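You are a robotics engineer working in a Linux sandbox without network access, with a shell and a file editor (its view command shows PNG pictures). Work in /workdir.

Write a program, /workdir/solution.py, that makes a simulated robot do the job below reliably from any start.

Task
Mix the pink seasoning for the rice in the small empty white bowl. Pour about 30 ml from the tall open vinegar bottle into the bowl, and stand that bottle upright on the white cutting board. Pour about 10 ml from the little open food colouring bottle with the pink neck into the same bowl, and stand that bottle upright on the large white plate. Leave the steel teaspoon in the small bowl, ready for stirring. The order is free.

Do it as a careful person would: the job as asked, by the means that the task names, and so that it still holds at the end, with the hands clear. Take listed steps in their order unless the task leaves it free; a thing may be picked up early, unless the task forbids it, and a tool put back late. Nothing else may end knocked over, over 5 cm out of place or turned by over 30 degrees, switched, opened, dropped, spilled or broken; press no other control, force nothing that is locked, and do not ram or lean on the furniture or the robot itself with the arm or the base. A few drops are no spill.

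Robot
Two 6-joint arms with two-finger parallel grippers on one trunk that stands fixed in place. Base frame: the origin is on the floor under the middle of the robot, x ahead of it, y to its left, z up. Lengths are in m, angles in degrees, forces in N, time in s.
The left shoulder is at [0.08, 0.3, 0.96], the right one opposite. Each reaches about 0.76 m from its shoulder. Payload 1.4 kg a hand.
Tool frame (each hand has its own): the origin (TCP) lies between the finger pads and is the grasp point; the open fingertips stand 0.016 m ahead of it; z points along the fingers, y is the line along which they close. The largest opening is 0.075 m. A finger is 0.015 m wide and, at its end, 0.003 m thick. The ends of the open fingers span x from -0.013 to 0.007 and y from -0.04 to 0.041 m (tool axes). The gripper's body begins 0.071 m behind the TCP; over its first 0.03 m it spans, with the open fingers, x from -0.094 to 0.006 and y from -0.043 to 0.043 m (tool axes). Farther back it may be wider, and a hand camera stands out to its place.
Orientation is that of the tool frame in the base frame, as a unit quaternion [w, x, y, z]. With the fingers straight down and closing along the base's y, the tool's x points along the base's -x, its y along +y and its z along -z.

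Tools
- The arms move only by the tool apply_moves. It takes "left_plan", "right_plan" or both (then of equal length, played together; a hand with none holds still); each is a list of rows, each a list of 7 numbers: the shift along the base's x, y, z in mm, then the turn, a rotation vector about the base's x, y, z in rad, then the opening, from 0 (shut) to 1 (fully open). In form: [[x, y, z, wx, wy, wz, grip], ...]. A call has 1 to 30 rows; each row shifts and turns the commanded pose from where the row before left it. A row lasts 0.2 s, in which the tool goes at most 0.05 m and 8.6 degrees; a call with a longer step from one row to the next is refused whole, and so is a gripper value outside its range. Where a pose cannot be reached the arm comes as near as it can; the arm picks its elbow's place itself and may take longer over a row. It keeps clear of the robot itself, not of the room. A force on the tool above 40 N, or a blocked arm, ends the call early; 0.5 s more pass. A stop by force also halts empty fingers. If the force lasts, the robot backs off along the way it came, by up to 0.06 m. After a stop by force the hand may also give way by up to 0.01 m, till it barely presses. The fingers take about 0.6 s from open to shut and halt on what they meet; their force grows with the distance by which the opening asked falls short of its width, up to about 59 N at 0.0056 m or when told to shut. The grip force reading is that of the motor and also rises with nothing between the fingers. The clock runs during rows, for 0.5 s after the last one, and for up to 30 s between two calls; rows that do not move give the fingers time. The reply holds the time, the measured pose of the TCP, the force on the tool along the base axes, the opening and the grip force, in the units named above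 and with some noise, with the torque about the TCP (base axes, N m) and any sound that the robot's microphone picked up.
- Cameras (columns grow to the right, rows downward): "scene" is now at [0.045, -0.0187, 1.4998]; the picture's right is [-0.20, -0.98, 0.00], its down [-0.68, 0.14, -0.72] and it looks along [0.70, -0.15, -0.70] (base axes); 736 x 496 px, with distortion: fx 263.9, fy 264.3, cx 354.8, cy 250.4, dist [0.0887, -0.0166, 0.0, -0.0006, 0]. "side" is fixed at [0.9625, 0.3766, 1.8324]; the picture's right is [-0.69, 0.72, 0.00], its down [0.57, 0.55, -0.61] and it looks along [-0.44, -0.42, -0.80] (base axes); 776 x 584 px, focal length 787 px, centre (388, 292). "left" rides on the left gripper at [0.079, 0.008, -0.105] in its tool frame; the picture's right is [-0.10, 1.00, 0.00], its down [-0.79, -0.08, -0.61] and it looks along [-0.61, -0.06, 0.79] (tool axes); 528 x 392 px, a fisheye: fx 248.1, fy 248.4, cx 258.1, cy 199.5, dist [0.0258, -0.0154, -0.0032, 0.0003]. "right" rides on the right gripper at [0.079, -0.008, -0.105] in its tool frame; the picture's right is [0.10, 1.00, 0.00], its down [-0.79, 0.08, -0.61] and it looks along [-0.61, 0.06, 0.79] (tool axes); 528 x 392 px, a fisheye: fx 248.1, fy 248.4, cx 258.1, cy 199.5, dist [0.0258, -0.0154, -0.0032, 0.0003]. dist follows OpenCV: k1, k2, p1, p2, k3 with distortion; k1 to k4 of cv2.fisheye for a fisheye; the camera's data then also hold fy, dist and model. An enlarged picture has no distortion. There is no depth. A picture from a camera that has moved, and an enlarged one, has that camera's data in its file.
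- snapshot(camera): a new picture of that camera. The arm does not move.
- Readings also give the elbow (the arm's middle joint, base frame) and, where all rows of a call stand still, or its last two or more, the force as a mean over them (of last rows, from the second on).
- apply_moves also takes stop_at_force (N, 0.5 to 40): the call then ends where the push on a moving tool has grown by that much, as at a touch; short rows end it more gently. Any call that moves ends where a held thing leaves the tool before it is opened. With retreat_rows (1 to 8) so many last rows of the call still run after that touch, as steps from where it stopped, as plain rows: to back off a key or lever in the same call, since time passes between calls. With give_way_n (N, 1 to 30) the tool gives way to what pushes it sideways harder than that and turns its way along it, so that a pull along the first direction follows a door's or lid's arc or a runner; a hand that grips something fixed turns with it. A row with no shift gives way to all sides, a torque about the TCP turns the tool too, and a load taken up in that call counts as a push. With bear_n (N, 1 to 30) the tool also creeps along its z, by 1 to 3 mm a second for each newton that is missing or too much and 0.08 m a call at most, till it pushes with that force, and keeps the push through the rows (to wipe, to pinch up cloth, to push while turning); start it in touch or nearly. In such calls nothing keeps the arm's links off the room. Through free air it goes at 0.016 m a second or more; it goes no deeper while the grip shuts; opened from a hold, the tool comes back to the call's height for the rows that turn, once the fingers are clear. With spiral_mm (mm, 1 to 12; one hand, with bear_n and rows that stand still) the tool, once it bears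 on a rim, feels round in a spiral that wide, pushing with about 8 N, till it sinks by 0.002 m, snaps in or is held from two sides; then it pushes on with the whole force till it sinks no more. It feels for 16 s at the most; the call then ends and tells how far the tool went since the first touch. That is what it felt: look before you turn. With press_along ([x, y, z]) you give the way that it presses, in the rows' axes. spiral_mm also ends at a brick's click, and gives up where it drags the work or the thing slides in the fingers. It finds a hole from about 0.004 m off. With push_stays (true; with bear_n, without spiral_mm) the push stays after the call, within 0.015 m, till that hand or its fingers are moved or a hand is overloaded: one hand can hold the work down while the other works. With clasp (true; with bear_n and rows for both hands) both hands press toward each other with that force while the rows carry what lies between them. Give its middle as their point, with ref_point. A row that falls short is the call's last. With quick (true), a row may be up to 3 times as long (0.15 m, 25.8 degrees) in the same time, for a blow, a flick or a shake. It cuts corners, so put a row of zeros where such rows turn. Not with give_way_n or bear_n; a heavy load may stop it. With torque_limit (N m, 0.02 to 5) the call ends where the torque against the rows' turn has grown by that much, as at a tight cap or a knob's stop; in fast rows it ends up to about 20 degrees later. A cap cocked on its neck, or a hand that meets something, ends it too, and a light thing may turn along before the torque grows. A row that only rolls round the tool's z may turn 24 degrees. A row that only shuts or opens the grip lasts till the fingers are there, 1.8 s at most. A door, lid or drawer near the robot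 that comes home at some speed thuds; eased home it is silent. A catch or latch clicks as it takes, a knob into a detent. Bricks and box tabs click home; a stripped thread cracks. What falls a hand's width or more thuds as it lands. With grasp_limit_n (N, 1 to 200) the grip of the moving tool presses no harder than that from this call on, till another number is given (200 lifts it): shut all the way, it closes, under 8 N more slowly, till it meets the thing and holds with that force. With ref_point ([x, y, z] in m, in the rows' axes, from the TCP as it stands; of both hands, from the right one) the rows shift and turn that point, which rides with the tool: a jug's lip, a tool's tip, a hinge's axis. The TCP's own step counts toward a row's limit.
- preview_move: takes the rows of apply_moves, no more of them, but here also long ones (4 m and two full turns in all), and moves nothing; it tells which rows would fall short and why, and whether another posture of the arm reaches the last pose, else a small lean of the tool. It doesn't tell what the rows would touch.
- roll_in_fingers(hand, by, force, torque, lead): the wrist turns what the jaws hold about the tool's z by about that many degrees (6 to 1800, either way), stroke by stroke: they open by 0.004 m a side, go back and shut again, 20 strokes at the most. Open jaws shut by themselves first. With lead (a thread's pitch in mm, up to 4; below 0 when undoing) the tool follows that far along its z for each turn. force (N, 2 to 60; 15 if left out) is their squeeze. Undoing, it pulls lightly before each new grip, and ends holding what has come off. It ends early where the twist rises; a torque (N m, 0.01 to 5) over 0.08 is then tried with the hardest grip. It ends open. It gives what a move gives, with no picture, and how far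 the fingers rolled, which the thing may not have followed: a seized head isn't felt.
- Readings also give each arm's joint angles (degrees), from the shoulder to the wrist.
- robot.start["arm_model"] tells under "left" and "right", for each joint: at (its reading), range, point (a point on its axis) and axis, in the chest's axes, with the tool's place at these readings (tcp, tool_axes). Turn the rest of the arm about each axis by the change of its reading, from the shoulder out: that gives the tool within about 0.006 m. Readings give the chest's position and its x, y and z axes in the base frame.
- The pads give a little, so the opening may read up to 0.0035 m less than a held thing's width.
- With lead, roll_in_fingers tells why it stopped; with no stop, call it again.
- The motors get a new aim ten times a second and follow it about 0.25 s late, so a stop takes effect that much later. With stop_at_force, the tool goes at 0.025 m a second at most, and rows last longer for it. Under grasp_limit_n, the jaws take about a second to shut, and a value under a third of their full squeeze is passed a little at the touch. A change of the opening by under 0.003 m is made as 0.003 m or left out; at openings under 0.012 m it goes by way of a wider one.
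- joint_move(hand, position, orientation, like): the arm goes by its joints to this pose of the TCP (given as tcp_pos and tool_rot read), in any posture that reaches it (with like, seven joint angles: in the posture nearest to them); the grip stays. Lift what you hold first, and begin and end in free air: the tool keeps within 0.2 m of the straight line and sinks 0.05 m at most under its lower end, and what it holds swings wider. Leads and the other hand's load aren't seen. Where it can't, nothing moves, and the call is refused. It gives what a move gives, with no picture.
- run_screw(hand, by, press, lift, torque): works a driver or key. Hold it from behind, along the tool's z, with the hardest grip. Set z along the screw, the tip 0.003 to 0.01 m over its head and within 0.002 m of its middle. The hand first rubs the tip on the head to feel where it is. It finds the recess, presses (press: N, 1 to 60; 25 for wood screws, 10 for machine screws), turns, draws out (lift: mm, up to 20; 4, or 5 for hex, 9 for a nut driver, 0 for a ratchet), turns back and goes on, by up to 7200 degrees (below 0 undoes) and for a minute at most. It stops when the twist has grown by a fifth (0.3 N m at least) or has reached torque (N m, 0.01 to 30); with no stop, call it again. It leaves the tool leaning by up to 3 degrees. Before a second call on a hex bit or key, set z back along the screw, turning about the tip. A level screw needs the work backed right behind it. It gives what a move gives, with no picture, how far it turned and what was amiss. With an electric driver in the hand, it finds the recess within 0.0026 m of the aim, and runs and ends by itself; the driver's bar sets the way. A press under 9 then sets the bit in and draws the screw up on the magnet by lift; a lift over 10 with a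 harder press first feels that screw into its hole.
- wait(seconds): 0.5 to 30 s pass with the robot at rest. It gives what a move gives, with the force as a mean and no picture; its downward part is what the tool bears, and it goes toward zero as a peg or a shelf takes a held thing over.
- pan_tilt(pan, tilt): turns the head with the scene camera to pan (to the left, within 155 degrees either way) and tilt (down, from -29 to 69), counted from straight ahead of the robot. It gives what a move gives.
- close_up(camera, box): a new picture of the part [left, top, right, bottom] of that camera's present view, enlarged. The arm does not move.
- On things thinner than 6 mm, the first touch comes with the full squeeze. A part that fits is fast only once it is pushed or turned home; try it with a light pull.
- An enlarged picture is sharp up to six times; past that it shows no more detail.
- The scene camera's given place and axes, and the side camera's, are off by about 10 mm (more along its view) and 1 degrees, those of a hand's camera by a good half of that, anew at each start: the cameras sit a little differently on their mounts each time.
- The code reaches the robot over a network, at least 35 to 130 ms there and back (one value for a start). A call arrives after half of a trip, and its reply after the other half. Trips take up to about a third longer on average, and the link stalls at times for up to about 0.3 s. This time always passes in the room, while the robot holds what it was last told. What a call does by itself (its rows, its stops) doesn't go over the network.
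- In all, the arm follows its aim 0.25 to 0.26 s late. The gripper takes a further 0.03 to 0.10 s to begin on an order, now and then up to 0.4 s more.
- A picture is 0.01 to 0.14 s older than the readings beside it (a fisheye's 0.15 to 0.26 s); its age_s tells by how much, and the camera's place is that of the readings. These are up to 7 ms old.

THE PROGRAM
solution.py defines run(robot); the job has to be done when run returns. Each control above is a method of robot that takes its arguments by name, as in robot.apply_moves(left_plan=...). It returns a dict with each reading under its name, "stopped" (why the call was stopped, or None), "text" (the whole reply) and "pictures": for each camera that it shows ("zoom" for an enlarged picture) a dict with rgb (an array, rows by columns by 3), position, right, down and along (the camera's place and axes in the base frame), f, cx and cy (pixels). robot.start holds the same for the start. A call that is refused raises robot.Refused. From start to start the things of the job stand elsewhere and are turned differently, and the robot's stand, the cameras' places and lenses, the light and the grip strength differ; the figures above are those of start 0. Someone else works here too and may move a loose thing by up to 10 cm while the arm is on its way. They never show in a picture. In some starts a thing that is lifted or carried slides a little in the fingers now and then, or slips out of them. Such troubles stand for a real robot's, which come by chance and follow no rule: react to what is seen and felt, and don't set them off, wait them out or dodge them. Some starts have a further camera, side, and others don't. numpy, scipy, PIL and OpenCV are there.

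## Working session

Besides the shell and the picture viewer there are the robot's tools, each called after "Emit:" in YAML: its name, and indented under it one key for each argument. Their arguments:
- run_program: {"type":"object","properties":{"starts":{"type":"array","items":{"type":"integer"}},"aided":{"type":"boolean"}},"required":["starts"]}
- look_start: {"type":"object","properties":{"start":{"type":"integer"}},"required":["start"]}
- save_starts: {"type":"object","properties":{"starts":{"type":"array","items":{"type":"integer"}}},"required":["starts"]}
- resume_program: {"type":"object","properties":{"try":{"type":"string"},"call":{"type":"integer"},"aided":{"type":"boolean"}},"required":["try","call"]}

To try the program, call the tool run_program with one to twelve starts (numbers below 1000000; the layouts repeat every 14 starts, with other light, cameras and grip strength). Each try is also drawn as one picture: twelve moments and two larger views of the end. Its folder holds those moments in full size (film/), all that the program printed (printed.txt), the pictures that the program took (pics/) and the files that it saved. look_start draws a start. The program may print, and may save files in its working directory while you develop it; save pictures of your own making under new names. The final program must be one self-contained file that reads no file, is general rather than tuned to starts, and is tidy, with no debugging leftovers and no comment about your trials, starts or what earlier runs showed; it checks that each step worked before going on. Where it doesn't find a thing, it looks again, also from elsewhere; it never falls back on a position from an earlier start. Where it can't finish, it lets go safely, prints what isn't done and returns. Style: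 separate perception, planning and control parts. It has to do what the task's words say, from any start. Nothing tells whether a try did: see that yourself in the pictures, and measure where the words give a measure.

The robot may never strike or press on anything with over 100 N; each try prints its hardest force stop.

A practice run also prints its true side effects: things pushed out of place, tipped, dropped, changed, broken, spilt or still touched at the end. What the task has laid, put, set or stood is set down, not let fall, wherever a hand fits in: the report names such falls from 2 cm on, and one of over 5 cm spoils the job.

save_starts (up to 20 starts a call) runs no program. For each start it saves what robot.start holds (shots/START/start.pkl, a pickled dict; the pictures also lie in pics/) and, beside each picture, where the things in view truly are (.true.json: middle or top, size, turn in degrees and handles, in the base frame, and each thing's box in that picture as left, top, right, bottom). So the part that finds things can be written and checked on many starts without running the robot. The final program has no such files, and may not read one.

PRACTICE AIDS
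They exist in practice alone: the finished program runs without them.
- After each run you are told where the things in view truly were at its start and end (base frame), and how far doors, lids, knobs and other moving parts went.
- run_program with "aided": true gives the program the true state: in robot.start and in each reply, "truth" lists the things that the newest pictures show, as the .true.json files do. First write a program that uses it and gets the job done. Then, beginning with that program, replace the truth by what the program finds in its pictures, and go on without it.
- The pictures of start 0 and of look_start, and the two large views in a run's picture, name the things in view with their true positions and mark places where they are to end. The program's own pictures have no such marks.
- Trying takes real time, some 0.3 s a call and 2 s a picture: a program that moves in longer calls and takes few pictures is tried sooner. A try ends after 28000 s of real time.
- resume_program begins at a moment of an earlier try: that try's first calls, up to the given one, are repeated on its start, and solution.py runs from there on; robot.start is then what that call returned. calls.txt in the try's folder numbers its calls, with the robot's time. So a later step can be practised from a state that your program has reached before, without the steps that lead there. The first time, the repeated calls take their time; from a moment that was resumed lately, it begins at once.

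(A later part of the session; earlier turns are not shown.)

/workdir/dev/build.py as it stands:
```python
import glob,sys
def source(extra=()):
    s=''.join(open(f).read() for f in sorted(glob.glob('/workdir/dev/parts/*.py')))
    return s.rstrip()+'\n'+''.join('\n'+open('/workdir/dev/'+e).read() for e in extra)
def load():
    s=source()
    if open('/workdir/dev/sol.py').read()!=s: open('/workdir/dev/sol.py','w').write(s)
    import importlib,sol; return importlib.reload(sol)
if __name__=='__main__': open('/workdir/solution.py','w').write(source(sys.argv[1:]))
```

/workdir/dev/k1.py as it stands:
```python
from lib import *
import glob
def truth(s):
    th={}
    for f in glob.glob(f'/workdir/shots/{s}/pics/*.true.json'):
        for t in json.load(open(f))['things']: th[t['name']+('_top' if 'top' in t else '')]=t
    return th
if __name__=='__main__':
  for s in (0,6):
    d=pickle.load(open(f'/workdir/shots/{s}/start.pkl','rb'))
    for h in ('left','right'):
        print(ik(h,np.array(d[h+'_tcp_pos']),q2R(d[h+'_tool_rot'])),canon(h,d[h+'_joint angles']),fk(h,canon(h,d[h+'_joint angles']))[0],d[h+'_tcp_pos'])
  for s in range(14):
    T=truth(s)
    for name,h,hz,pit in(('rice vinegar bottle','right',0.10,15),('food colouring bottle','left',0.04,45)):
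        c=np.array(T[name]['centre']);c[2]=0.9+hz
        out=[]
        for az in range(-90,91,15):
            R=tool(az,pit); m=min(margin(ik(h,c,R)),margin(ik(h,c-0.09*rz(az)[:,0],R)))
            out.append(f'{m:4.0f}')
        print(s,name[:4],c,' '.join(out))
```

```bash
cd /workdir/dev; python3 p1.py | cut -c1-150 | grep -v "col . p33: inf.*inf.*inf.*inf.*inf" | head -70
```

```text
0
     col l p33: 3.2@-38 1.9(-135,50,46,0) 0.4 | p38: 4.2@-38 2.4(75,-40,46,0) 0.2 | p29: 3.1@-38 1.6(-128,50,46,0) 0.5 | p30: 2.8@-38 1.8(-135,50,46,0
     col r p33: 2.7@38 1.5(120,-40,46,0) inf | p38: 2.5@38 1.7(-75,30,38,0) inf | p29: 3.0@38 1.3(120,-40,46,0) inf | p30: 2.7@45 1.4(128,-40,46,0) in
     vin r p16: 0.1@23 1.2(105,-30,46,0) 2.8 | p23: 0.0@23 1.2(105,-40,46,0) inf | p8: 1.1@23 1.2(105,-30,46,0) 1.3
    spoon [inf, 1.4] 1.2
1
     col l p33: 0.3@-30 inf(-180,-70,30,0) 0.4 | p38: 0.1@-30 inf(-180,-70,30,0) 0.2 | p29: 0.9@-30 3.0(-142,60,38,0) 0.5 | p30: 1.2@-30 inf(-180,-70,
     col r p33: 0.3@45 1.6(105,-40,38,0) 0.4 | p38: 0.1@45 2.0(105,-40,46,0) 0.5 | p29: 0.9@45 1.4(-82,40,46,0) 0.5 | p30: 1.1@45 1.5(105,-40,38,0) 0.
    spoon [inf, 1.5] 1.2
2
     col l p33: 0.6@-45 1.9(-128,50,46,0) 0.4 | p38: 0.4@-45 2.5(-142,40,38,0) 0.2 | p29: 1.1@-38 1.6(-128,50,46,0) 0.5 | p30: 1.3@-38 1.8(-128,50,46,
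     col r p33: 1.2@68 1.8(135,-40,38,0) inf | p38: 0.8@23 2.1(142,-40,46,0) inf | p29: 1.8@68 1.6(120,-50,46,0) inf | p30: 1.8@68 1.7(135,-40,38,0) i
    spoon [2.9, 2.5] 1.4
3
     col l p33: 0.3@-7 4.7(-150,50,38,15) 0.4 | p38: 0.1@-7 inf(-180,-70,30,0) 0.2 | p29: 0.9@-7 2.5(-142,60,38,0) 0.5 | p30: 1.2@-7 4.2(-150,50,38,15
     col r p33: 0.4@23 1.3(-82,30,46,0) 0.7 | p38: 0.2@23 1.5(-82,30,46,0) 1.3 | p29: 1.0@15 1.3(-75,30,38,0) 0.6 | p30: 1.2@23 1.4(-82,30,38,0) 0.5
     vin r p16: 0.1@0 1.2(98,-30,46,0) 1.1 | p23: 0.0@0 1.2(98,-30,46,0) 2.3 | p8: 1.1@0 1.2(98,-30,46,0) 0.7
    spoon [5.4, 2.6] 1.4
4
     col l p33: 0.2@-30 3.2(-142,50,38,15) 0.4 | p38: 0.0@-30 inf(-180,-70,30,0) 0.2 | p29: 0.9@-30 2.2(-128,60,38,0) 0.5 | p30: 1.1@-30 2.8(75,-50,38
     col r p33: 0.2@45 2.0(-75,50,46,0) inf | p38: 0.1@45 3.1(-82,40,38,15) inf | p29: 0.9@45 1.7(128,-50,46,0) 3.1 | p30: 1.1@45 1.9(-75,50,46,0) inf
    spoon [7.9, 3.0] 1.0
5
     col l p33: 0.5@-7 1.9(68,-50,46,0) 0.4 | p38: 0.3@-7 2.7(82,-40,38,0) 0.2 | p29: 1.1@-7 1.6(-128,50,46,0) 0.5 | p30: 1.3@-7 1.8(68,-50,46,0) 0.3
     col r p33: 3.0@30 1.9(128,-50,46,0) inf | p38: inf@-180 2.4(-82,40,46,0) inf | p29: 2.4@30 1.6(128,-50,46,0) inf | p30: 2.7@30 1.8(128,-50,46,0) 
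    spoon [3.6, 1.6] 1.3
6
     col l p33: 0.3@-38 2.2(-142,50,46,0) 0.4 | p38: 0.1@-38 3.7(-150,40,38,15) 0.2 | p29: 0.9@-38 1.8(-142,50,38,0) 0.5 | p30: 1.2@-38 2.0(-142,50,38
     col r p33: 1.0@30 1.5(120,-40,46,0) inf | p38: 0.9@30 1.7(128,-40,46,0) inf | p29: 1.6@30 1.3(-68,40,46,0) inf | p30: 1.7@30 1.4(120,-40,46,0) in
     vin r p16: 0.1@15 1.2(98,-40,46,0) 1.3 | p23: 0.0@15 1.3(98,-40,46,0) 2.8 | p8: 1.1@15 1.2(98,-40,46,0) 0.7
    spoon [1.5, 2.6] 1.3
7
     col l p33: 0.9@-30 inf(-180,-70,30,0) 0.4 | p38: inf@-180 inf(-180,-70,30,0) 0.2 | p29: 1.1@-30 4.5(-150,60,38,15) 0.5 | p30: 1.5@-30 inf(-180,-7
     col r p33: 1.4@15 1.5(-82,40,46,0) inf | p38: inf@-180 1.8(120,-40,46,0) inf | p29: 1.4@15 1.4(112,-40,46,0) 1.9 | p30: 1.8@15 1.5(-82,40,46,0) 2
    spoon [6.1, 1.7] 1.1
8
     col l p33: 0.2@-23 2.1(-142,50,46,0) 0.4 | p38: 0.1@-23 3.4(-150,40,38,15) 0.2 | p29: 0.9@-23 1.7(-135,50,38,0) 0.5 | p30: 1.1@-23 1.9(-142,50,46
     col r p33: 2.0@30 1.5(128,-40,46,0) inf | p38: inf@-180 1.8(128,-40,46,0) inf | p29: 1.9@30 1.4(128,-40,46,0) inf | p30: 2.2@30 1.5(128,-40,38,0)
    spoon [3.5, 2.3] 1.3
9
     col l p33: 0.3@-23 1.5(68,-40,46,0) 0.4 | p38: 0.1@-23 1.8(-128,40,46,0) 0.2 | p29: 0.9@-23 1.4(68,-40,46,0) 0.5 | p30: 1.2@-23 1.4(68,-40,46,0) 
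     col r p33: 0.3@30 2.1(-68,50,46,0) inf | p38: 0.2@30 3.4(-75,40,38,15) inf | p29: 1.0@30 1.8(128,-50,38,0) inf | p30: 1.3@30 1.9(-68,50,46,0) inf
     vin r p16: 0.2@53 1.4(112,-50,46,0) 0.8 | p23: 0.1@45 1.5(112,-50,46,0) 1.8 | p8: 1.2@53 1.4(112,-50,46,0) 0.4
    spoon [5.7, 3.1] 1.4
10
     col l p33: 0.3@-23 inf(-180,-70,30,0) 0.4 | p38: 0.1@-23 inf(-180,-70,30,0) 0.2 | p29: 0.9@-23 5.6(-142,60,30,15) 0.5 | p30: 1.2@-23 inf(-180,-70
     col r p33: 0.4@15 2.6(-98,50,46,0) 0.6 | p38: 0.2@15 3.1(135,-40,38,0) 1.0 | p29: 1.0@23 2.1(98,-60,38,0) 0.6 | p30: 1.3@23 2.4(98,-50,30,0) 0.4
    spoon [5.7, 2.4] 1.2
11
     col l p33: 0.3@-15 1.5(-128,40,46,0) 0.4 | p38: 0.1@-15 1.8(75,-40,46,0) 0.2 | p29: 1.0@0 1.4(68,-40,46,0) 0.5 | p30: 1.2@-7 1.5(-128,40,46,0) 0.
     col r p33: 0.3@45 2.3(142,-50,46,0) inf | p38: 0.1@53 4.0(150,-40,38,15) inf | p29: 0.9@45 1.9(142,-50,38,0) inf | p30: 1.2@45 2.0(142,-50,38,0) 
    spoon [1.6, 3.0] 1.4
12
     col l p33: 0.3@-30 4.3(-142,50,38,15) 0.4 | p38: 0.1@-30 inf(-180,-70,30,0) 0.2 | p29: 0.9@-30 2.4(-135,60,38,0) 0.5 | p30: 1.2@-30 3.8(-135,50,3
     col r p33: 0.3@30 3.7(-98,50,38,0) 1.4 | p38: 0.1@30 inf(-180,-70,30,0) inf | p29: 0.9@30 2.3(105,-60,38,0) 1.0 | p30: 1.2@30 3.4(105,-50,30,15) 
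     vin r p16: 0.2@38 1.5(98,-50,46,0) 2.8 | p23: 0.2@38 1.7(98,-50,46,0) inf | p8: 1.2@45 1.4(98,-50,46,0) 1.3
    spoon [5.6, 2.6] 1.2
13
     col l p33: 0.3@-15 2.8(-150,50,38,0) 0.4 | p38: 0.1@-15 inf(-180,-70,30,0) 0.2 | p29: 0.9@-15 2.2(-135,60,46,0) 0.5 | p30: 1.2@-15 2.5(-142,50,38
     col r p33: 0.7@23 1.5(120,-40,46,0) inf | p38: 0.8@30 1.7(135,-30,46,0) inf | p29: 1.1@15 1.3(120,-40,46,0) inf | p30: 1.4@23 1.4(120,-40,46,0) i
    spoon [3.8, 2.4] 1.5
```

Emit:
run_program:
  starts: [2,3]
  aided: true

```text
start 2: the program ran to its end; ended at 258 s after 176 calls; force stops 0; side effects: none; picture: runs/014_start2/film.png
truly, at the start (base frame, m): rice vinegar bottle middle [0.568, -0.224, 0.999], turned -75.0 degrees; small rice bowl middle [0.529, -0.008, 0.93], turned -125.0 degrees; board top [0.765, 0.03, 0.911], turned -88.0 degrees; food colouring bottle middle [0.482, 0.126, 0.943], turned 71.0 degrees; serving plate top [0.52, 0.27, 0.906], turned -90.0 degrees; teaspoon middle [0.372, 0.066, 0.907], turned -75.0 degrees; serving plate middle [0.52, 0.27, 0.91], turned -90.0 degrees; vinegar cap middle [0.5, -0.35, 0.908], turned -90.0 degrees; right unit drawer middle [0.577, -0.25, 0.78], slid to 0.0 (shut 0.0, open 0.475); colouring cap middle [0.6, 0.38, 0.908], turned -90.0 degrees; right middle cupboard door middle [0.379, 0.226, 0.51], turned to 0.0 degrees (shut 0.0, open 108.0)
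truly, at the end (base frame, m): rice vinegar bottle middle [0.568, -0.224, 0.999], turned -75.0 degrees; small rice bowl middle [0.529, -0.008, 0.93], turned -125.0 degrees; board top [0.765, 0.03, 0.911], turned -88.0 degrees; food colouring bottle middle [0.482, 0.126, 0.943], turned 71.0 degrees; serving plate top [0.52, 0.27, 0.906], turned -90.0 degrees; teaspoon middle [0.372, 0.066, 0.907], turned -75.0 degrees
truly, parts that move: right unit drawer slides from 0 (shut) to 475 (open) mm: 0 at the start, 0 to 0 on the way, 0 at the end; right middle cupboard door turns from 0 (shut) to 108 (open) degrees: 0 at the start, 0 to 0 on the way, 0 at the end
Trying again: the left hand's camera does not find the colouring bottle
Trying again: the left hand's camera does not find the colouring bottle
Trying again: the left hand's camera does not find the colouring bottle
Trying again: the left hand's camera does not find the colouring bottle
Trying again: the left hand's camera does not find the colouring bottle
Trying again: the left hand's camera does not find the colouring bottle
Trying again: the left hand's camera does not find the colouring bottle
Trying again: the left hand's camera does not find the colouring bottle
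Giving up: serve did not work
NOT done: 0.0 of 10 ml colouring poured
NOT done: colouring bottle on the plate
NOT done: 0.0 of 30 ml vinegar poured
NOT done: vinegar bottle on the board
NOT done: spoon in the bowl

start 3: the program ran to its end; ended at 689 s after 344 calls; force stops 0; side effects: none; picture: runs/014_start3/film.png
truly, at the start (base frame, m): rice vinegar bottle middle [0.547, -0.33, 0.999], turned -12.0 degrees; small rice bowl middle [0.524, -0.128, 0.93], turned 158.0 degrees; board top [0.765, -0.02, 0.911], turned -88.0 degrees; food colouring bottle middle [0.546, 0.04, 0.943], turned -7.0 degrees; serving plate top [0.445, 0.232, 0.906], turned 112.0 degrees; teaspoon middle [0.418, -0.164, 0.907], turned -89.0 degrees; serving plate middle [0.445, 0.232, 0.91], turned 112.0 degrees; vinegar cap middle [0.5, -0.4, 0.908], turned -90.0 degrees; right unit drawer middle [0.577, -0.3, 0.78], slid to 0.0 (shut 0.0, open 0.475); colouring cap middle [0.6, 0.33, 0.908], turned -90.0 degrees; right middle cupboard door middle [0.379, 0.176, 0.51], turned to 0.0 degrees (shut 0.0, open 108.0)
truly, at the end (base frame, m): rice vinegar bottle middle [0.701, -0.134, 1.01], turned 16.0 degrees; small rice bowl middle [0.524, -0.128, 0.93], turned 158.0 degrees; board top [0.765, -0.02, 0.911], turned -88.0 degrees; food colouring bottle middle [0.447, 0.214, 0.949], turned 35.0 degrees; serving plate top [0.445, 0.232, 0.906], turned 112.0 degrees; teaspoon middle [0.563, -0.118, 0.951], turned -171.0 degrees; vinegar cap middle [0.5, -0.4, 0.908], turned -90.0 degrees
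truly, parts that move: right unit drawer slides from 0 (shut) to 475 (open) mm: 0 at the start, 0 to 0 on the way, 0 at the end; right middle cupboard door turns from 0 (shut) to 108 (open) degrees: 0 at the start, 0 to 0 on the way, 0 at the end; lunch box catch turns from 0 (shut) to 100 (open) degrees: 0 at the start, 0 to 0 on the way, 0 at the end
col 87.5:1.7 87.6:6.2 88.8:6.4 90.1:7.4 90.9:9.0 91.3:9.9
vin 85.8:7.4 86.0:9.7 87.0:32.7
```

```bash
cd /workdir/runs; head -12 014_start2/dbg.txt | cut -c1-220; echo; cut -c1-200 014_start3/dbg.txt | grep -v "refit_outline bowl 0.[6-9]" | grep -v "pool_volume"
```

```text
18 [12 p2] camera_mount [ 2. -1.  1.] [0.  0.  0.1]
23 [20 p5] camera_mount [ 1. -4. -5.] [ 0.1 -0.  -0.2]
25 [24 p8] find_spoon 0.50 [0.375 0.072 0.9  ] 108 ([0.372, 0.066, 0.907], 0)
25 [24 p8] update unseen [] boa[0.774 0.041] pla[0.527 0.284] bow[0.534 0.001] vin[ 0.572 -0.218] col[0.488 0.137] pin[0.607 0.395] yel[ 0.501 -0.341] spo[0.397 0.006]
25 [25 p9] refit_outline bowl 0.98 [-12.   0.  13.] [ 0.4 -0.5 -0. ]
25 [25 p9] plan_errand left 2.77 True [-0.003  0.     0.046]
37 [30 p10] find_bottle col False 0.79 [ 7. -8.  1.] [ 2.5  0.6 -0. ] ([0.482, 0.126, 0.943], 0)
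37 [30 p10] agree left [ -3. -13.   0.] skew [ 2. -0.  1.] [ 1.3 -0.6 -2.1]
39 [32 p11] find_bottle col False 0.92 [1. 0. 0.] [-0.4  0.6 -0. ] ([0.482, 0.126, 0.943], 0)
39 [32 p11] agree left [ -1. -14.   0.] skew [ 3. -0.  2.] [ 1.1 -1.2 -1.7]
42 [35 p12] find_bottle col False 0.88 [ 1. -2. -0.] [ 0.1  0.1 -0. ] ([0.482, 0.126, 0.943], 0)
42 [35 p12] agree left [ -1. -16.   0.] skew [ 3. -0.  2.] [ 1.1 -1.3 -1.8]

18 [12 p2] camera_mount [ 4. -1.  2.] [0.  0.1 0.2]
24 [20 p5] camera_mount [ 0.  1. -5.] [-0.   0.  -0.1]
25 [24 p8] find_spoon 0.61 [ 0.414 -0.171  0.9  ] 96 ([0.418, -0.164, 0.907], 0)
25 [24 p8] update unseen [] boa[ 0.756 -0.031] pla[0.445 0.219] bow[ 0.52  -0.136] vin[ 0.538 -0.332] col[0.543 0.029] pin[0.595 0.313] yel[ 0.493 -0.401] spo[ 0.421 -0.24 ]
25 [25 p9] plan_errand right 2.20 True [-0.003  0.     0.046]
39 [30 p10] find_bottle col False 0.96 [ 9. 13. 11.] [-1.4  1.  -0. ] ([0.546, 0.04, 0.943], 0)
39 [30 p10] agree right [ 6. 17.  0.] skew [11. -0.  7.] [-0.8 -1.   1.2]
41 [32 p11] find_bottle col False 1.00 [-0. -0. -1.] [ 0.2 -0.3  0. ] ([0.546, 0.04, 0.943], 0)
41 [32 p11] agree right [ 6. 16.  0.] skew [10. -0.  6.] [-0.7 -0.6  1.1]
44 [35 p12] find_bottle col False 1.00 [-0. -1. -1.] [ 0.3  0.3 -0. ] ([0.546, 0.04, 0.943], 0)
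44 [35 p12] agree right [ 6. 15.  0.] skew [ 9. -0.  6.] [-0.5 -0.9  0.8]
47 [37 p13] find_bottle col False 1.00 [-1. -0. -2.] [-0.4  0.1  0. ] ([0.546, 0.04, 0.943], 0)
47 [37 p13] agree right [ 6. 14.  0.] skew [ 7. -0.  5.] [-0.7 -0.9  1.1]
58 [45 p14] find_bottle col True 0.96 [-1.  1.  0.] [ 0.1  0.4 -0. ] ([0.542, 0.038, 0.968], 2)
58 [45 p14] pick w [0.0302, 0.0304]
58 [45 p14] pour 1.51 toward 120.0 twist -30 above 0.046
58 [45 p14] rest [-0.015 -0.015  0.   ]
67 [49 p15] note 0.0 next 74.50
67 [50 p16] find_bottle col True 0.96 [ 1. -1. -1.] [ 0.  -2.7 -0. ] ([0.527, -0.175, 1.019], 56)
76 [52 p16] wait tilt aim 74.50 read 73.72 err [ 2. -1. -5.] F [2.8, 0.6, 1.3]
81 [55 p17] note 0.0 next 77.00
81 [56 p18] find_bottle col True 0.92 [ 1. -0. -1.] [ 1.1 -2.9  0. ] ([0.529, -0.173, 1.009], 56)
81 [56 p18] pour 1.49 toward 120.0 twist -30 above 0.046
81 [56 p18] rest [ 0.    -0.015  0.   ]
86 [59 p19] note 0.0 next 75.50
86 [60 p20] find_bottle col True 1.00 [-1. -0.  0.] [-1.3 -0.2  0. ] ([0.542, -0.174, 1.019], 59)
94 [62 p20] wait tilt aim 75.50 read 75.08 err [ 3. -0. -4.] F [3.2, 1.2, 2.2]
99 [65 p21] note 0.0 next 78.00
99 [66 p22] find_bottle col True 1.00 [-1. -0.  0.] [-0.9  0.3  0. ] ([0.545, -0.173, 1.021], 59)
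108 [68 p22] wait tilt aim 78.00 read 77.79 err [ 4. -0. -6.] F [2.0, 0.1, 0.1]
113 [71 p23] note 0.0 next 80.50
113 [72 p24] find_bottle col True 1.00 [-1. -0.  0.] [-0.9  0.2  0. ] ([0.545, -0.173, 1.016], 59)
122 [74 p24] wait tilt aim 80.50 read 79.94 err [ 3. -1. -5.] F [1.4, 0.8, 0.2]
127 [77 p25] note 0.0 next 83.00
127 [78 p26] find_bottle col True 1.00 [-1. -0.  0.] [-0.9  0.3  0. ] ([0.546, -0.173, 1.021], 59)
136 [80 p26] wait tilt aim 83.00 read 82.84 err [ 4. -2. -7.] F [2.9, 1.2, 0.5]
141 [83 p27] note 0.0 next 85.50
141 [84 p28] find_bottle col True 1.00 [-1. -0.  0.] [-1.1  0.2  0. ] ([0.545, -0.173, 1.021], 59)
151 [86 p28] wait tilt aim 85.50 read 85.15 err [ 5. -0. -5.] F [3.9, 2.5, 0.9]
156 [89 p29] note 0.0 next 88.00
156 [90 p30] find_bottle col True 1.00 [-1. -0.  0.] [-1.3 -0.2  0. ] ([0.546, -0.173, 1.02], 59)
166 [92 p30] wait tilt aim 88.00 read 87.48 err [ 5. -0. -3.] F [2.6, 1.1, 0.4]
171 [95 p31] note 1.7 next 88.00
171 [96 p32] find_bottle col True 1.00 [-1. -0.  0.] [-1.2  0.   0. ] ([0.546, -0.173, 1.017], 59)
180 [98 p32] wait tilt aim 88.00 read 87.61 err [ 4.  1. -5.] F [1.9, 1.5, -0.2]
186 [101 p33] note 6.2 next 89.34
186 [102 p34] find_bottle col True 1.00 [-1. -0.  0.] [-1.3  0.2  0. ] ([0.546, -0.173, 1.022], 59)
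195 [104 p34] wait tilt aim 89.34 read 88.84 err [ 5.  0. -4.] F [3.8, 2.8, 1.1]
200 [107 p35] note 6.4 next 90.59
200 [108 p36] find_bottle col True 1.00 [-1. -0.  0.] [-1.3  0.2  0. ] ([0.546, -0.173, 1.022], 59)
210 [110 p36] wait tilt aim 90.59 read 90.15 err [ 5.  0. -4.] F [2.0, 0.6, 1.1]
216 [113 p37] note 7.4 next 91.50
216 [114 p38] find_bottle col True 1.00 [-1. -0.  0.] [-1.3  0.3  0. ] ([0.547, -0.173, 1.021], 59)
226 [116 p38] wait tilt aim 91.50 read 90.91 err [ 5. -0. -5.] F [2.1, -0.3, -0.1]
231 [119 p39] note 9.0 next 91.87
231 [120 p40] find_bottle col True 1.00 [-1. -0.  0.] [-1.1  1.   0. ] ([0.546, -0.173, 1.019], 59)
241 [122 p40] wait tilt aim 91.87 read 91.28 err [ 5. -0. -5.] F [0.5, 0.5, -0.5]
246 [125 p41] note 9.9 next 92.25
246 [126 p42] find_bottle col True 1.00 [-1. -0.  0.] [-1.   0.8  0. ] ([0.546, -0.173, 1.017], 59)
256 [130 p43] refit_outline plate 0.74 [  7.   4. -10.] [ 0.2 -0.1  0. ]
256 [131 p44] find_bottle col True 1.00 [-0. -0.  0.] [-1.4  0.4  0. ] ([0.443, 0.208, 0.971], 1)
261 [134 p44] lower_to_touch True [5. 8. 3.]
263 [136 p45] find_bottle col True 0.88 [-0. -0.  0.] [-0.7  0.   0. ] ([0.445, 0.212, 0.949], 1)
267 [138 p45] put w [0.0302, 0.0581]
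274 [141 p47] find_spoon 0.62 [ 0.414 -0.172  0.9  ] 96 ([0.418, -0.164, 0.907], 0)
274 [141 p47] update unseen [] boa[ 0.756 -0.031] pla[0.445 0.219] bow[ 0.52  -0.136] vin[ 0.538 -0.332] col[0.447 0.201] pin[0.591 0.311] yel[ 0.493 -0.401] spo[ 0.421 -0.242]
274 [143 p49] find_spoon 0.62 [ 0.414 -0.172  0.9  ] 96 ([0.418, -0.164, 0.907], 0)
274 [143 p49] update unseen [] boa[ 0.756 -0.031] pla[0.445 0.219] bow[ 0.52  -0.136] vin[ 0.538 -0.332] col[0.447 0.201] pin[0.591 0.311] yel[ 0.493 -0.401] spo[ 0.421 -0.242]
274 [144 p50] plan_errand right 2.30 True [0.005 0.    0.094]
292 [150 p51] find_bottle vin False 1.00 [  9. -12.   2.] [-1.5 -1.5 -0. ] ([0.547, -0.33, 0.999], 0)
292 [150 p51] agree right [13.  4.  0.] skew [ 6. -0.  5.] [-1.2  0.6  2.5]
296 [154 p52] find_bottle vin False 1.00 [-1. -2.  0.] [-0. -0. -0.] ([0.547, -0.33, 0.999], 0)
296 [154 p52] agree right [13.  1.  0.] skew [ 7. -0.  5.] [-1.2  0.6  2.6]
298 [156 p53] find_bottle vin False 1.00 [ 0.  1. -1.] [ 0.1 -0.1 -0. ] ([0.547, -0.33, 0.999], 0)
298 [156 p53] agree right [13.  2.  0.] skew [ 6. -0.  4.] [-1.1  0.7  2.4]
301 [158 p54] find_bottle vin False 0.83 [-1.  0. -1.] [-0.2 -0.2 -0. ] ([0.547, -0.33, 0.999], 0)
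301 [158 p54] agree right [12.  2.  0.] skew [ 5. -0.  4.] [-1.2  0.9  2.6]
310 [165 p55] find_bottle vin True 0.79 [-1. -1.  0.] [ 1.1 -0.3  0. ] ([0.547, -0.331, 1.025], 1)
310 [165 p55] pick w [0.0302, 0.0554]
310 [165 p55] pour 1.20 toward 90.0 twist -30 above 0.046
310 [165 p55] rest [0. 0. 0.]
319 [168 p56] note 0.0 next 73.22
319 [169 p57] find_bottle vin True 0.96 [-3.  0. -1.] [-0.3 -2.2 -0. ] ([0.524, -0.229, 1.035], 58)
327 [171 p57] wait tilt aim 73.22 read 72.26 err [ 1. -1. -0.] F [0.6, -0.6, -2.1]
332 [174 p58] note -0.0 next 74.44
332 [175 p59] find_bottle vin True 1.00 [-3.  0. -1.] [-0.4 -2.4 -0. ] ([0.528, -0.229, 1.021], 59)
341 [177 p59] wait tilt aim 74.44 read 73.58 err [ 2. -2. -1.] F [-2.1, -0.2, -4.1]
345 [180 p60] note 0.0 next 75.66
345 [181 p61] find_bottle vin True 1.00 [-3.  0. -1.] [-0.4 -2.5 -0. ] ([0.528, -0.23, 1.019], 58)
354 [183 p61] wait tilt aim 75.66 read 74.94 err [ 2. -2. -2.] F [-1.2, -1.5, -2.9]
359 [186 p62] note 0.0 next 76.88
359 [187 p63] find_bottle vin True 1.00 [-3.  0. -1.] [-0.4 -2.5 -0. ] ([0.527, -0.229, 1.02], 58)
368 [189 p63] wait tilt aim 76.88 read 76.24 err [ 1. -2. -3.] F [-3.4, -1.2, -5.3]
373 [192 p64] note 0.0 next 78.09
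373 [193 p65] find_bottle vin True 1.00 [-3.  0. -1.] [-0.4 -2.5 -0. ] ([0.528, -0.23, 1.019], 58)
382 [195 p65] wait tilt aim 78.09 read 77.15 err [ 2. -2.  1.] F [-1.5, -0.7, -2.9]
386 [198 p66] note -0.0 next 79.31
386 [199 p67] find_bottle vin True 1.00 [-3.  0. -1.] [-1.1 -2.6  0. ] ([0.528, -0.229, 1.019], 58)
396 [201 p67] wait tilt aim 79.31 read 78.32 err [ 2. -2.  0.] F [-2.7, -1.0, -2.8]
401 [204 p68] note 0.0 next 80.53
401 [205 p69] find_bottle vin True 1.00 [-4.  0. -1.] [-0.5 -2.6 -0. ] ([0.529, -0.23, 1.019], 58)
410 [207 p69] wait tilt aim 80.53 read 79.60 err [ 2. -1.  1.] F [0.3, -0.3, -3.4]
415 [210 p70] note 0.0 next 81.75
415 [211 p71] find_bottle vin True 1.00 [-4.  0. -1.] [-0.6 -2.6 -0. ] ([0.529, -0.23, 1.018], 58)
424 [213 p71] wait tilt aim 81.75 read 80.92 err [ 2. -2. -4.] F [0.3, -0.9, -1.4]
429 [216 p72] note 0.0 next 82.97
429 [217 p73] find_bottle vin True 1.00 [-4.  0. -1.] [-0.5 -2.6 -0. ] ([0.528, -0.23, 1.02], 58)
438 [219 p73] wait tilt aim 82.97 read 82.25 err [ 2. -2. -4.] F [-4.8, -2.6, -6.3]
444 [222 p74] note 0.0 next 84.19
444 [223 p75] find_bottle vin True 1.00 [-4.  0. -1.] [-0.4 -2.6 -0. ] ([0.528, -0.229, 1.018], 58)
453 [225 p75] wait tilt aim 84.19 read 83.27 err [ 2. -2. -4.] F [-4.0, -2.7, -6.0]
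458 [228 p76] note -0.0 next 85.41
458 [229 p77] find_bottle vin True 1.00 [-4.  0. -2.] [-0.6 -5.3 -0. ] ([0.528, -0.23, 1.021], 56)
458 [229 p77] pour 1.23 toward 90.0 twist -30 above 0.046
458 [229 p77] rest [ 0.    -0.015  0.   ]
462 [231 p78] note -0.0 next 82.62
462 [232 p79] find_bottle vin True 1.00 [-6.  0. -4.] [ 0.  -1.6  0. ] ([0.525, -0.247, 1.032], 58)
462 [232 p79] pour 1.34 toward 90.0 twist -30 above 0.046
462 [232 p79] rest [ 0.    -0.015  0.   ]
467 [234 p80] note -0.0 next 79.84
467 [235 p81] find_bottle vin True 1.00 [ 0.  0. -0.] [-0.1  0.1  0. ] ([0.526, -0.242, 1.028], 60)
476 [237 p81] wait tilt aim 79.84 read 78.77 err [ 3. -2. -2.] F [-3.0, -2.4, -3.4]
481 [240 p82] note 0.0 next 81.06
481 [241 p83] find_bottle vin True 1.00 [ 0.  0. -0.] [-0.1  0.   0. ] ([0.532, -0.24, 1.016], 60)
490 [243 p83] wait tilt aim 81.06 read 79.97 err [ 3. -2. -2.] F [0.9, 0.2, -2.4]
495 [246 p84] note 0.0 next 82.28
495 [247 p85] find_bottle vin True 1.00 [ 0. -0. -0.] [0.1 0.1 0. ] ([0.532, -0.24, 1.017], 60)
504 [249 p85] wait tilt aim 82.28 read 81.21 err [ 3. -2. -1.] F [-2.5, -2.1, -3.2]
509 [252 p86] note -0.0 next 83.50
509 [253 p87] find_bottle vin True 1.00 [ 0. -0. -0.] [0.  0.1 0. ] ([0.532, -0.24, 1.018], 60)
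519 [255 p87] wait tilt aim 83.50 read 82.12 err [ 2. -2. -4.] F [-4.2, -2.5, -5.3]
524 [258 p88] note 0.0 next 84.72
524 [259 p89] find_bottle vin True 1.00 [ 0.  0. -0.] [-0.2  0.1  0. ] ([0.532, -0.24, 1.019], 60)
534 [261 p89] wait tilt aim 84.72 read 83.90 err [ 3. -2. -4.] F [-4.2, -2.5, -5.3]
539 [264 p90] note -0.0 next 85.94
539 [265 p91] find_bottle vin True 1.00 [ 0. -0. -0.] [ 0.1  0.2 -0. ] ([0.532, -0.241, 1.017], 60)
548 [267 p91] wait tilt aim 85.94 read 85.00 err [ 3. -3. -4.] F [-0.4, -1.0, -3.7]
554 [270 p92] note -2.5 next 87.16
554 [271 p93] find_bottle vin True 1.00 [ 0.  0. -0.] [-0.1  0.2  0. ] ([0.532, -0.241, 1.016], 60)
564 [273 p93] wait tilt aim 87.16 read 85.81 err [ 2. -2. -4.] F [-0.6, 0.2, -3.9]
569 [276 p94] note 7.4 next 87.16
569 [277 p95] find_bottle vin True 1.00 [ 0.  0. -0.] [-0.   0.1 -0. ] ([0.533, -0.24, 1.017], 60)
578 [279 p95] wait tilt aim 87.16 read 85.97 err [ 3. -3. -4.] F [-4.3, -2.6, -4.8]
584 [282 p96] note 9.7 next 88.04
584 [283 p97] find_bottle vin True 1.00 [ 0. -0. -0.] [0.  0.2 0. ] ([0.532, -0.241, 1.017], 60)
594 [285 p97] wait tilt aim 88.04 read 87.04 err [ 3. -3. -4.] F [-4.4, -2.6, -5.2]
599 [288 p98] note 32.7 next 88.23
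599 [289 p99] find_bottle vin True 1.00 [ 0.  0. -0.] [-0.1  0.1  0. ] ([0.533, -0.241, 1.018], 60)
610 [294 p100] refit_outline board 0.97 [  9.  -1. -12.] [ 0.1 -0.6 -0. ]
610 [295 p101] find_bottle vin True 0.92 [ 0.  0. -0.] [-0.1  0.4  0. ] ([0.7, -0.134, 1.027], 2)
614 [297 p101] lower_to_touch True [7. 1. 4.]
616 [299 p102] find_bottle vin True 0.92 [0. 0. 0.] [-0.3  0.5  0. ] ([0.702, -0.133, 1.01], 1)
620 [301 p102] put w [0.0302, 0.075]
625 [304 p104] find_spoon 0.62 [ 0.414 -0.172  0.9  ] 96 ([0.418, -0.164, 0.907], 0)
625 [304 p104] update unseen [] boa[ 0.756 -0.031] pla[0.445 0.219] bow[ 0.52  -0.136] vin[ 0.687 -0.141] col[0.447 0.201] pin[0.591 0.311] yel[ 0.493 -0.401] spo[ 0.421 -0.242]
625 [306 p106] update unseen [] bow[ 0.52  -0.136]
625 [308 p108] spoon_leans_in 0.26
625 [310 p110] find_spoon 0.62 [ 0.414 -0.171  0.9  ] 96 ([0.418, -0.164, 0.907], 0)
625 [310 p110] update unseen [] boa[ 0.756 -0.031] pla[0.445 0.219] bow[ 0.52  -0.136] vin[ 0.687 -0.141] col[0.447 0.201] pin[0.591 0.311] yel[ 0.493 -0.401] spo[ 0.421 -0.24 ]
625 [310 p110] take_spoon left 5.12 (array([0.121, 0.001, 0.013]), 0.036)
625 [310 p110] take_spoon right 2.59 (array([0.092, 0.002, 0.016]), 0.036)
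647 [316 p111] find_spoon 0.72 [ 0.424 -0.166  0.9  ] 92 ([0.418, -0.164, 0.907], 0)
647 [316 p111] agree right [5. 4. 0.] skew [ 5. -0.  4.] [-1.2  0.9  2.6]
652 [320 p111] lower_to_touch True [1. 1. 0.]
655 [323 p112] find_spoon 0.72 [ 0.423 -0.164  0.9  ] 92 ([0.418, -0.164, 0.907], 0)
655 [323 p112] agree right [4. 6. 0.] skew [ 5. -0.  3.] [-1.2  0.9  2.6]
661 [327 p112] lower_to_touch True [1. 1. 1.]
666 [330 p112] take_spoon w [0.0302, 0.0062]
684 [339 p113] lay_spoon w [0.0302, 0.0241]
688 [342 p115] update unseen [] bow[ 0.52  -0.136]
688 [344 p117] spoon_leans_in 0.71
688 PRINT Done: 9.9 of 10 ml colouring poured
688 PRINT Done: colouring bottle on the plate
688 PRINT Done: 32.7 of 30 ml vinegar poured
688 PRINT Done: vinegar bottle on the board
688 PRINT Done: spoon in the bowl
```

View /workdir/runs/014_start3/film.png

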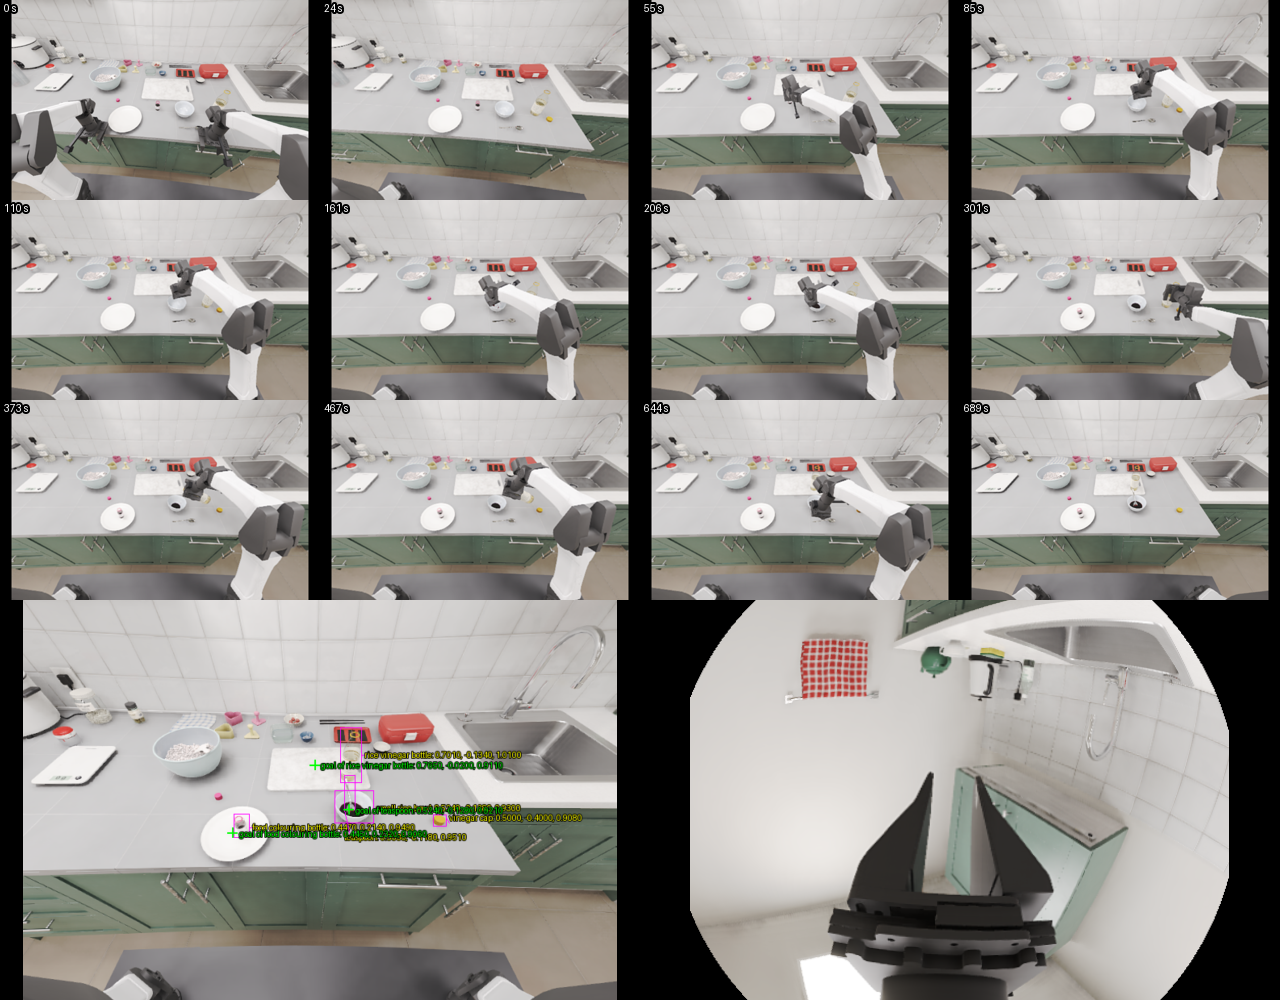

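```bash
cd /workdir; ls; ls dev dev/parts runs; wc -l dev/parts/*; cat dev/build.py dev/ed.py
```

```text
dev
pics
runs
shots
solution.py
start0
view
dev:
__pycache__
build.py
cal.py
dbg.py
ds.py
dsl.py
ed.py
ex.py
fake.py
geo.py
k0.py
k1.py
k2.py
k3.py
k4.py
lib.py
mont.py
mounts.pkl
obs.pkl
p1.py
p2.py
p3.py
parts
q1.py
q10.py
q11.py
q12.py
q13.py
q14.py
q15.py
q16.py
q17.py
q2.py
q3.py
q4.py
q5.py
q6.py
q7.py
q7b.py
q8.py
q9.py
r0.pkl
r0.txt
r1.pkl
r1.py
r1.txt
r2.py
r3.py
r4.py
r5.py
r6.py
r7.py
r8.py
r9.py
s1.py
s2.py
s3.py
s4.py
s5.py
s6.py
s7.py
show.py
sol.py
stiff.py
summ.py
surv.pkl
t1.py
t2.py
t3.py
tips.pkl
v1.py
v2.py
view_old.py

dev/parts:
00_head.py
10_geometry.py
20_perception.py
30_planning.py
40_control.py
50_job.py

runs:
002_start2
003_start3
004_start3
005_start2
005_start3
006_start2
007_start3
008_start3
009_start3
010_start3
011_start3
012_start0
012_start1
013_start10
013_start11
013_start12
013_start13
013_start2
013_start3
013_start4
013_start5
013_start6
013_start7
013_start8
013_start9
014_start2
014_start3
   83 dev/parts/00_head.py
  127 dev/parts/10_geometry.py
  601 dev/parts/20_perception.py
  362 dev/parts/30_planning.py
  157 dev/parts/40_control.py
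  380 dev/parts/50_job.py
 1710 total
import glob,sys
def source(extra=()):
    s=''.join(open(f).read() for f in sorted(glob.glob('/workdir/dev/parts/*.py')))
    return s.rstrip()+'\n'+''.join('\n'+open('/workdir/dev/'+e).read() for e in extra)
def load():
    s=source()
    if open('/workdir/dev/sol.py').read()!=s: open('/workdir/dev/sol.py','w').write(s)
    import importlib,sol; return importlib.reload(sol)
if __name__=='__main__': open('/workdir/solution.py','w').write(source(sys.argv[1:]))
def sub(f,a,b):
    f={'h':'parts/00_head.py','g':'parts/10_geometry.py','v':'parts/20_perception.py','p':'parts/30_planning.py','c':'parts/40_control.py','j':'parts/50_job.py'}.get(f,f)
    f='/workdir/dev/'+f; s=open(f).read(); assert s.count(a)>=1,(f,a); open(f,'w').write(s.replace(a,b))
```

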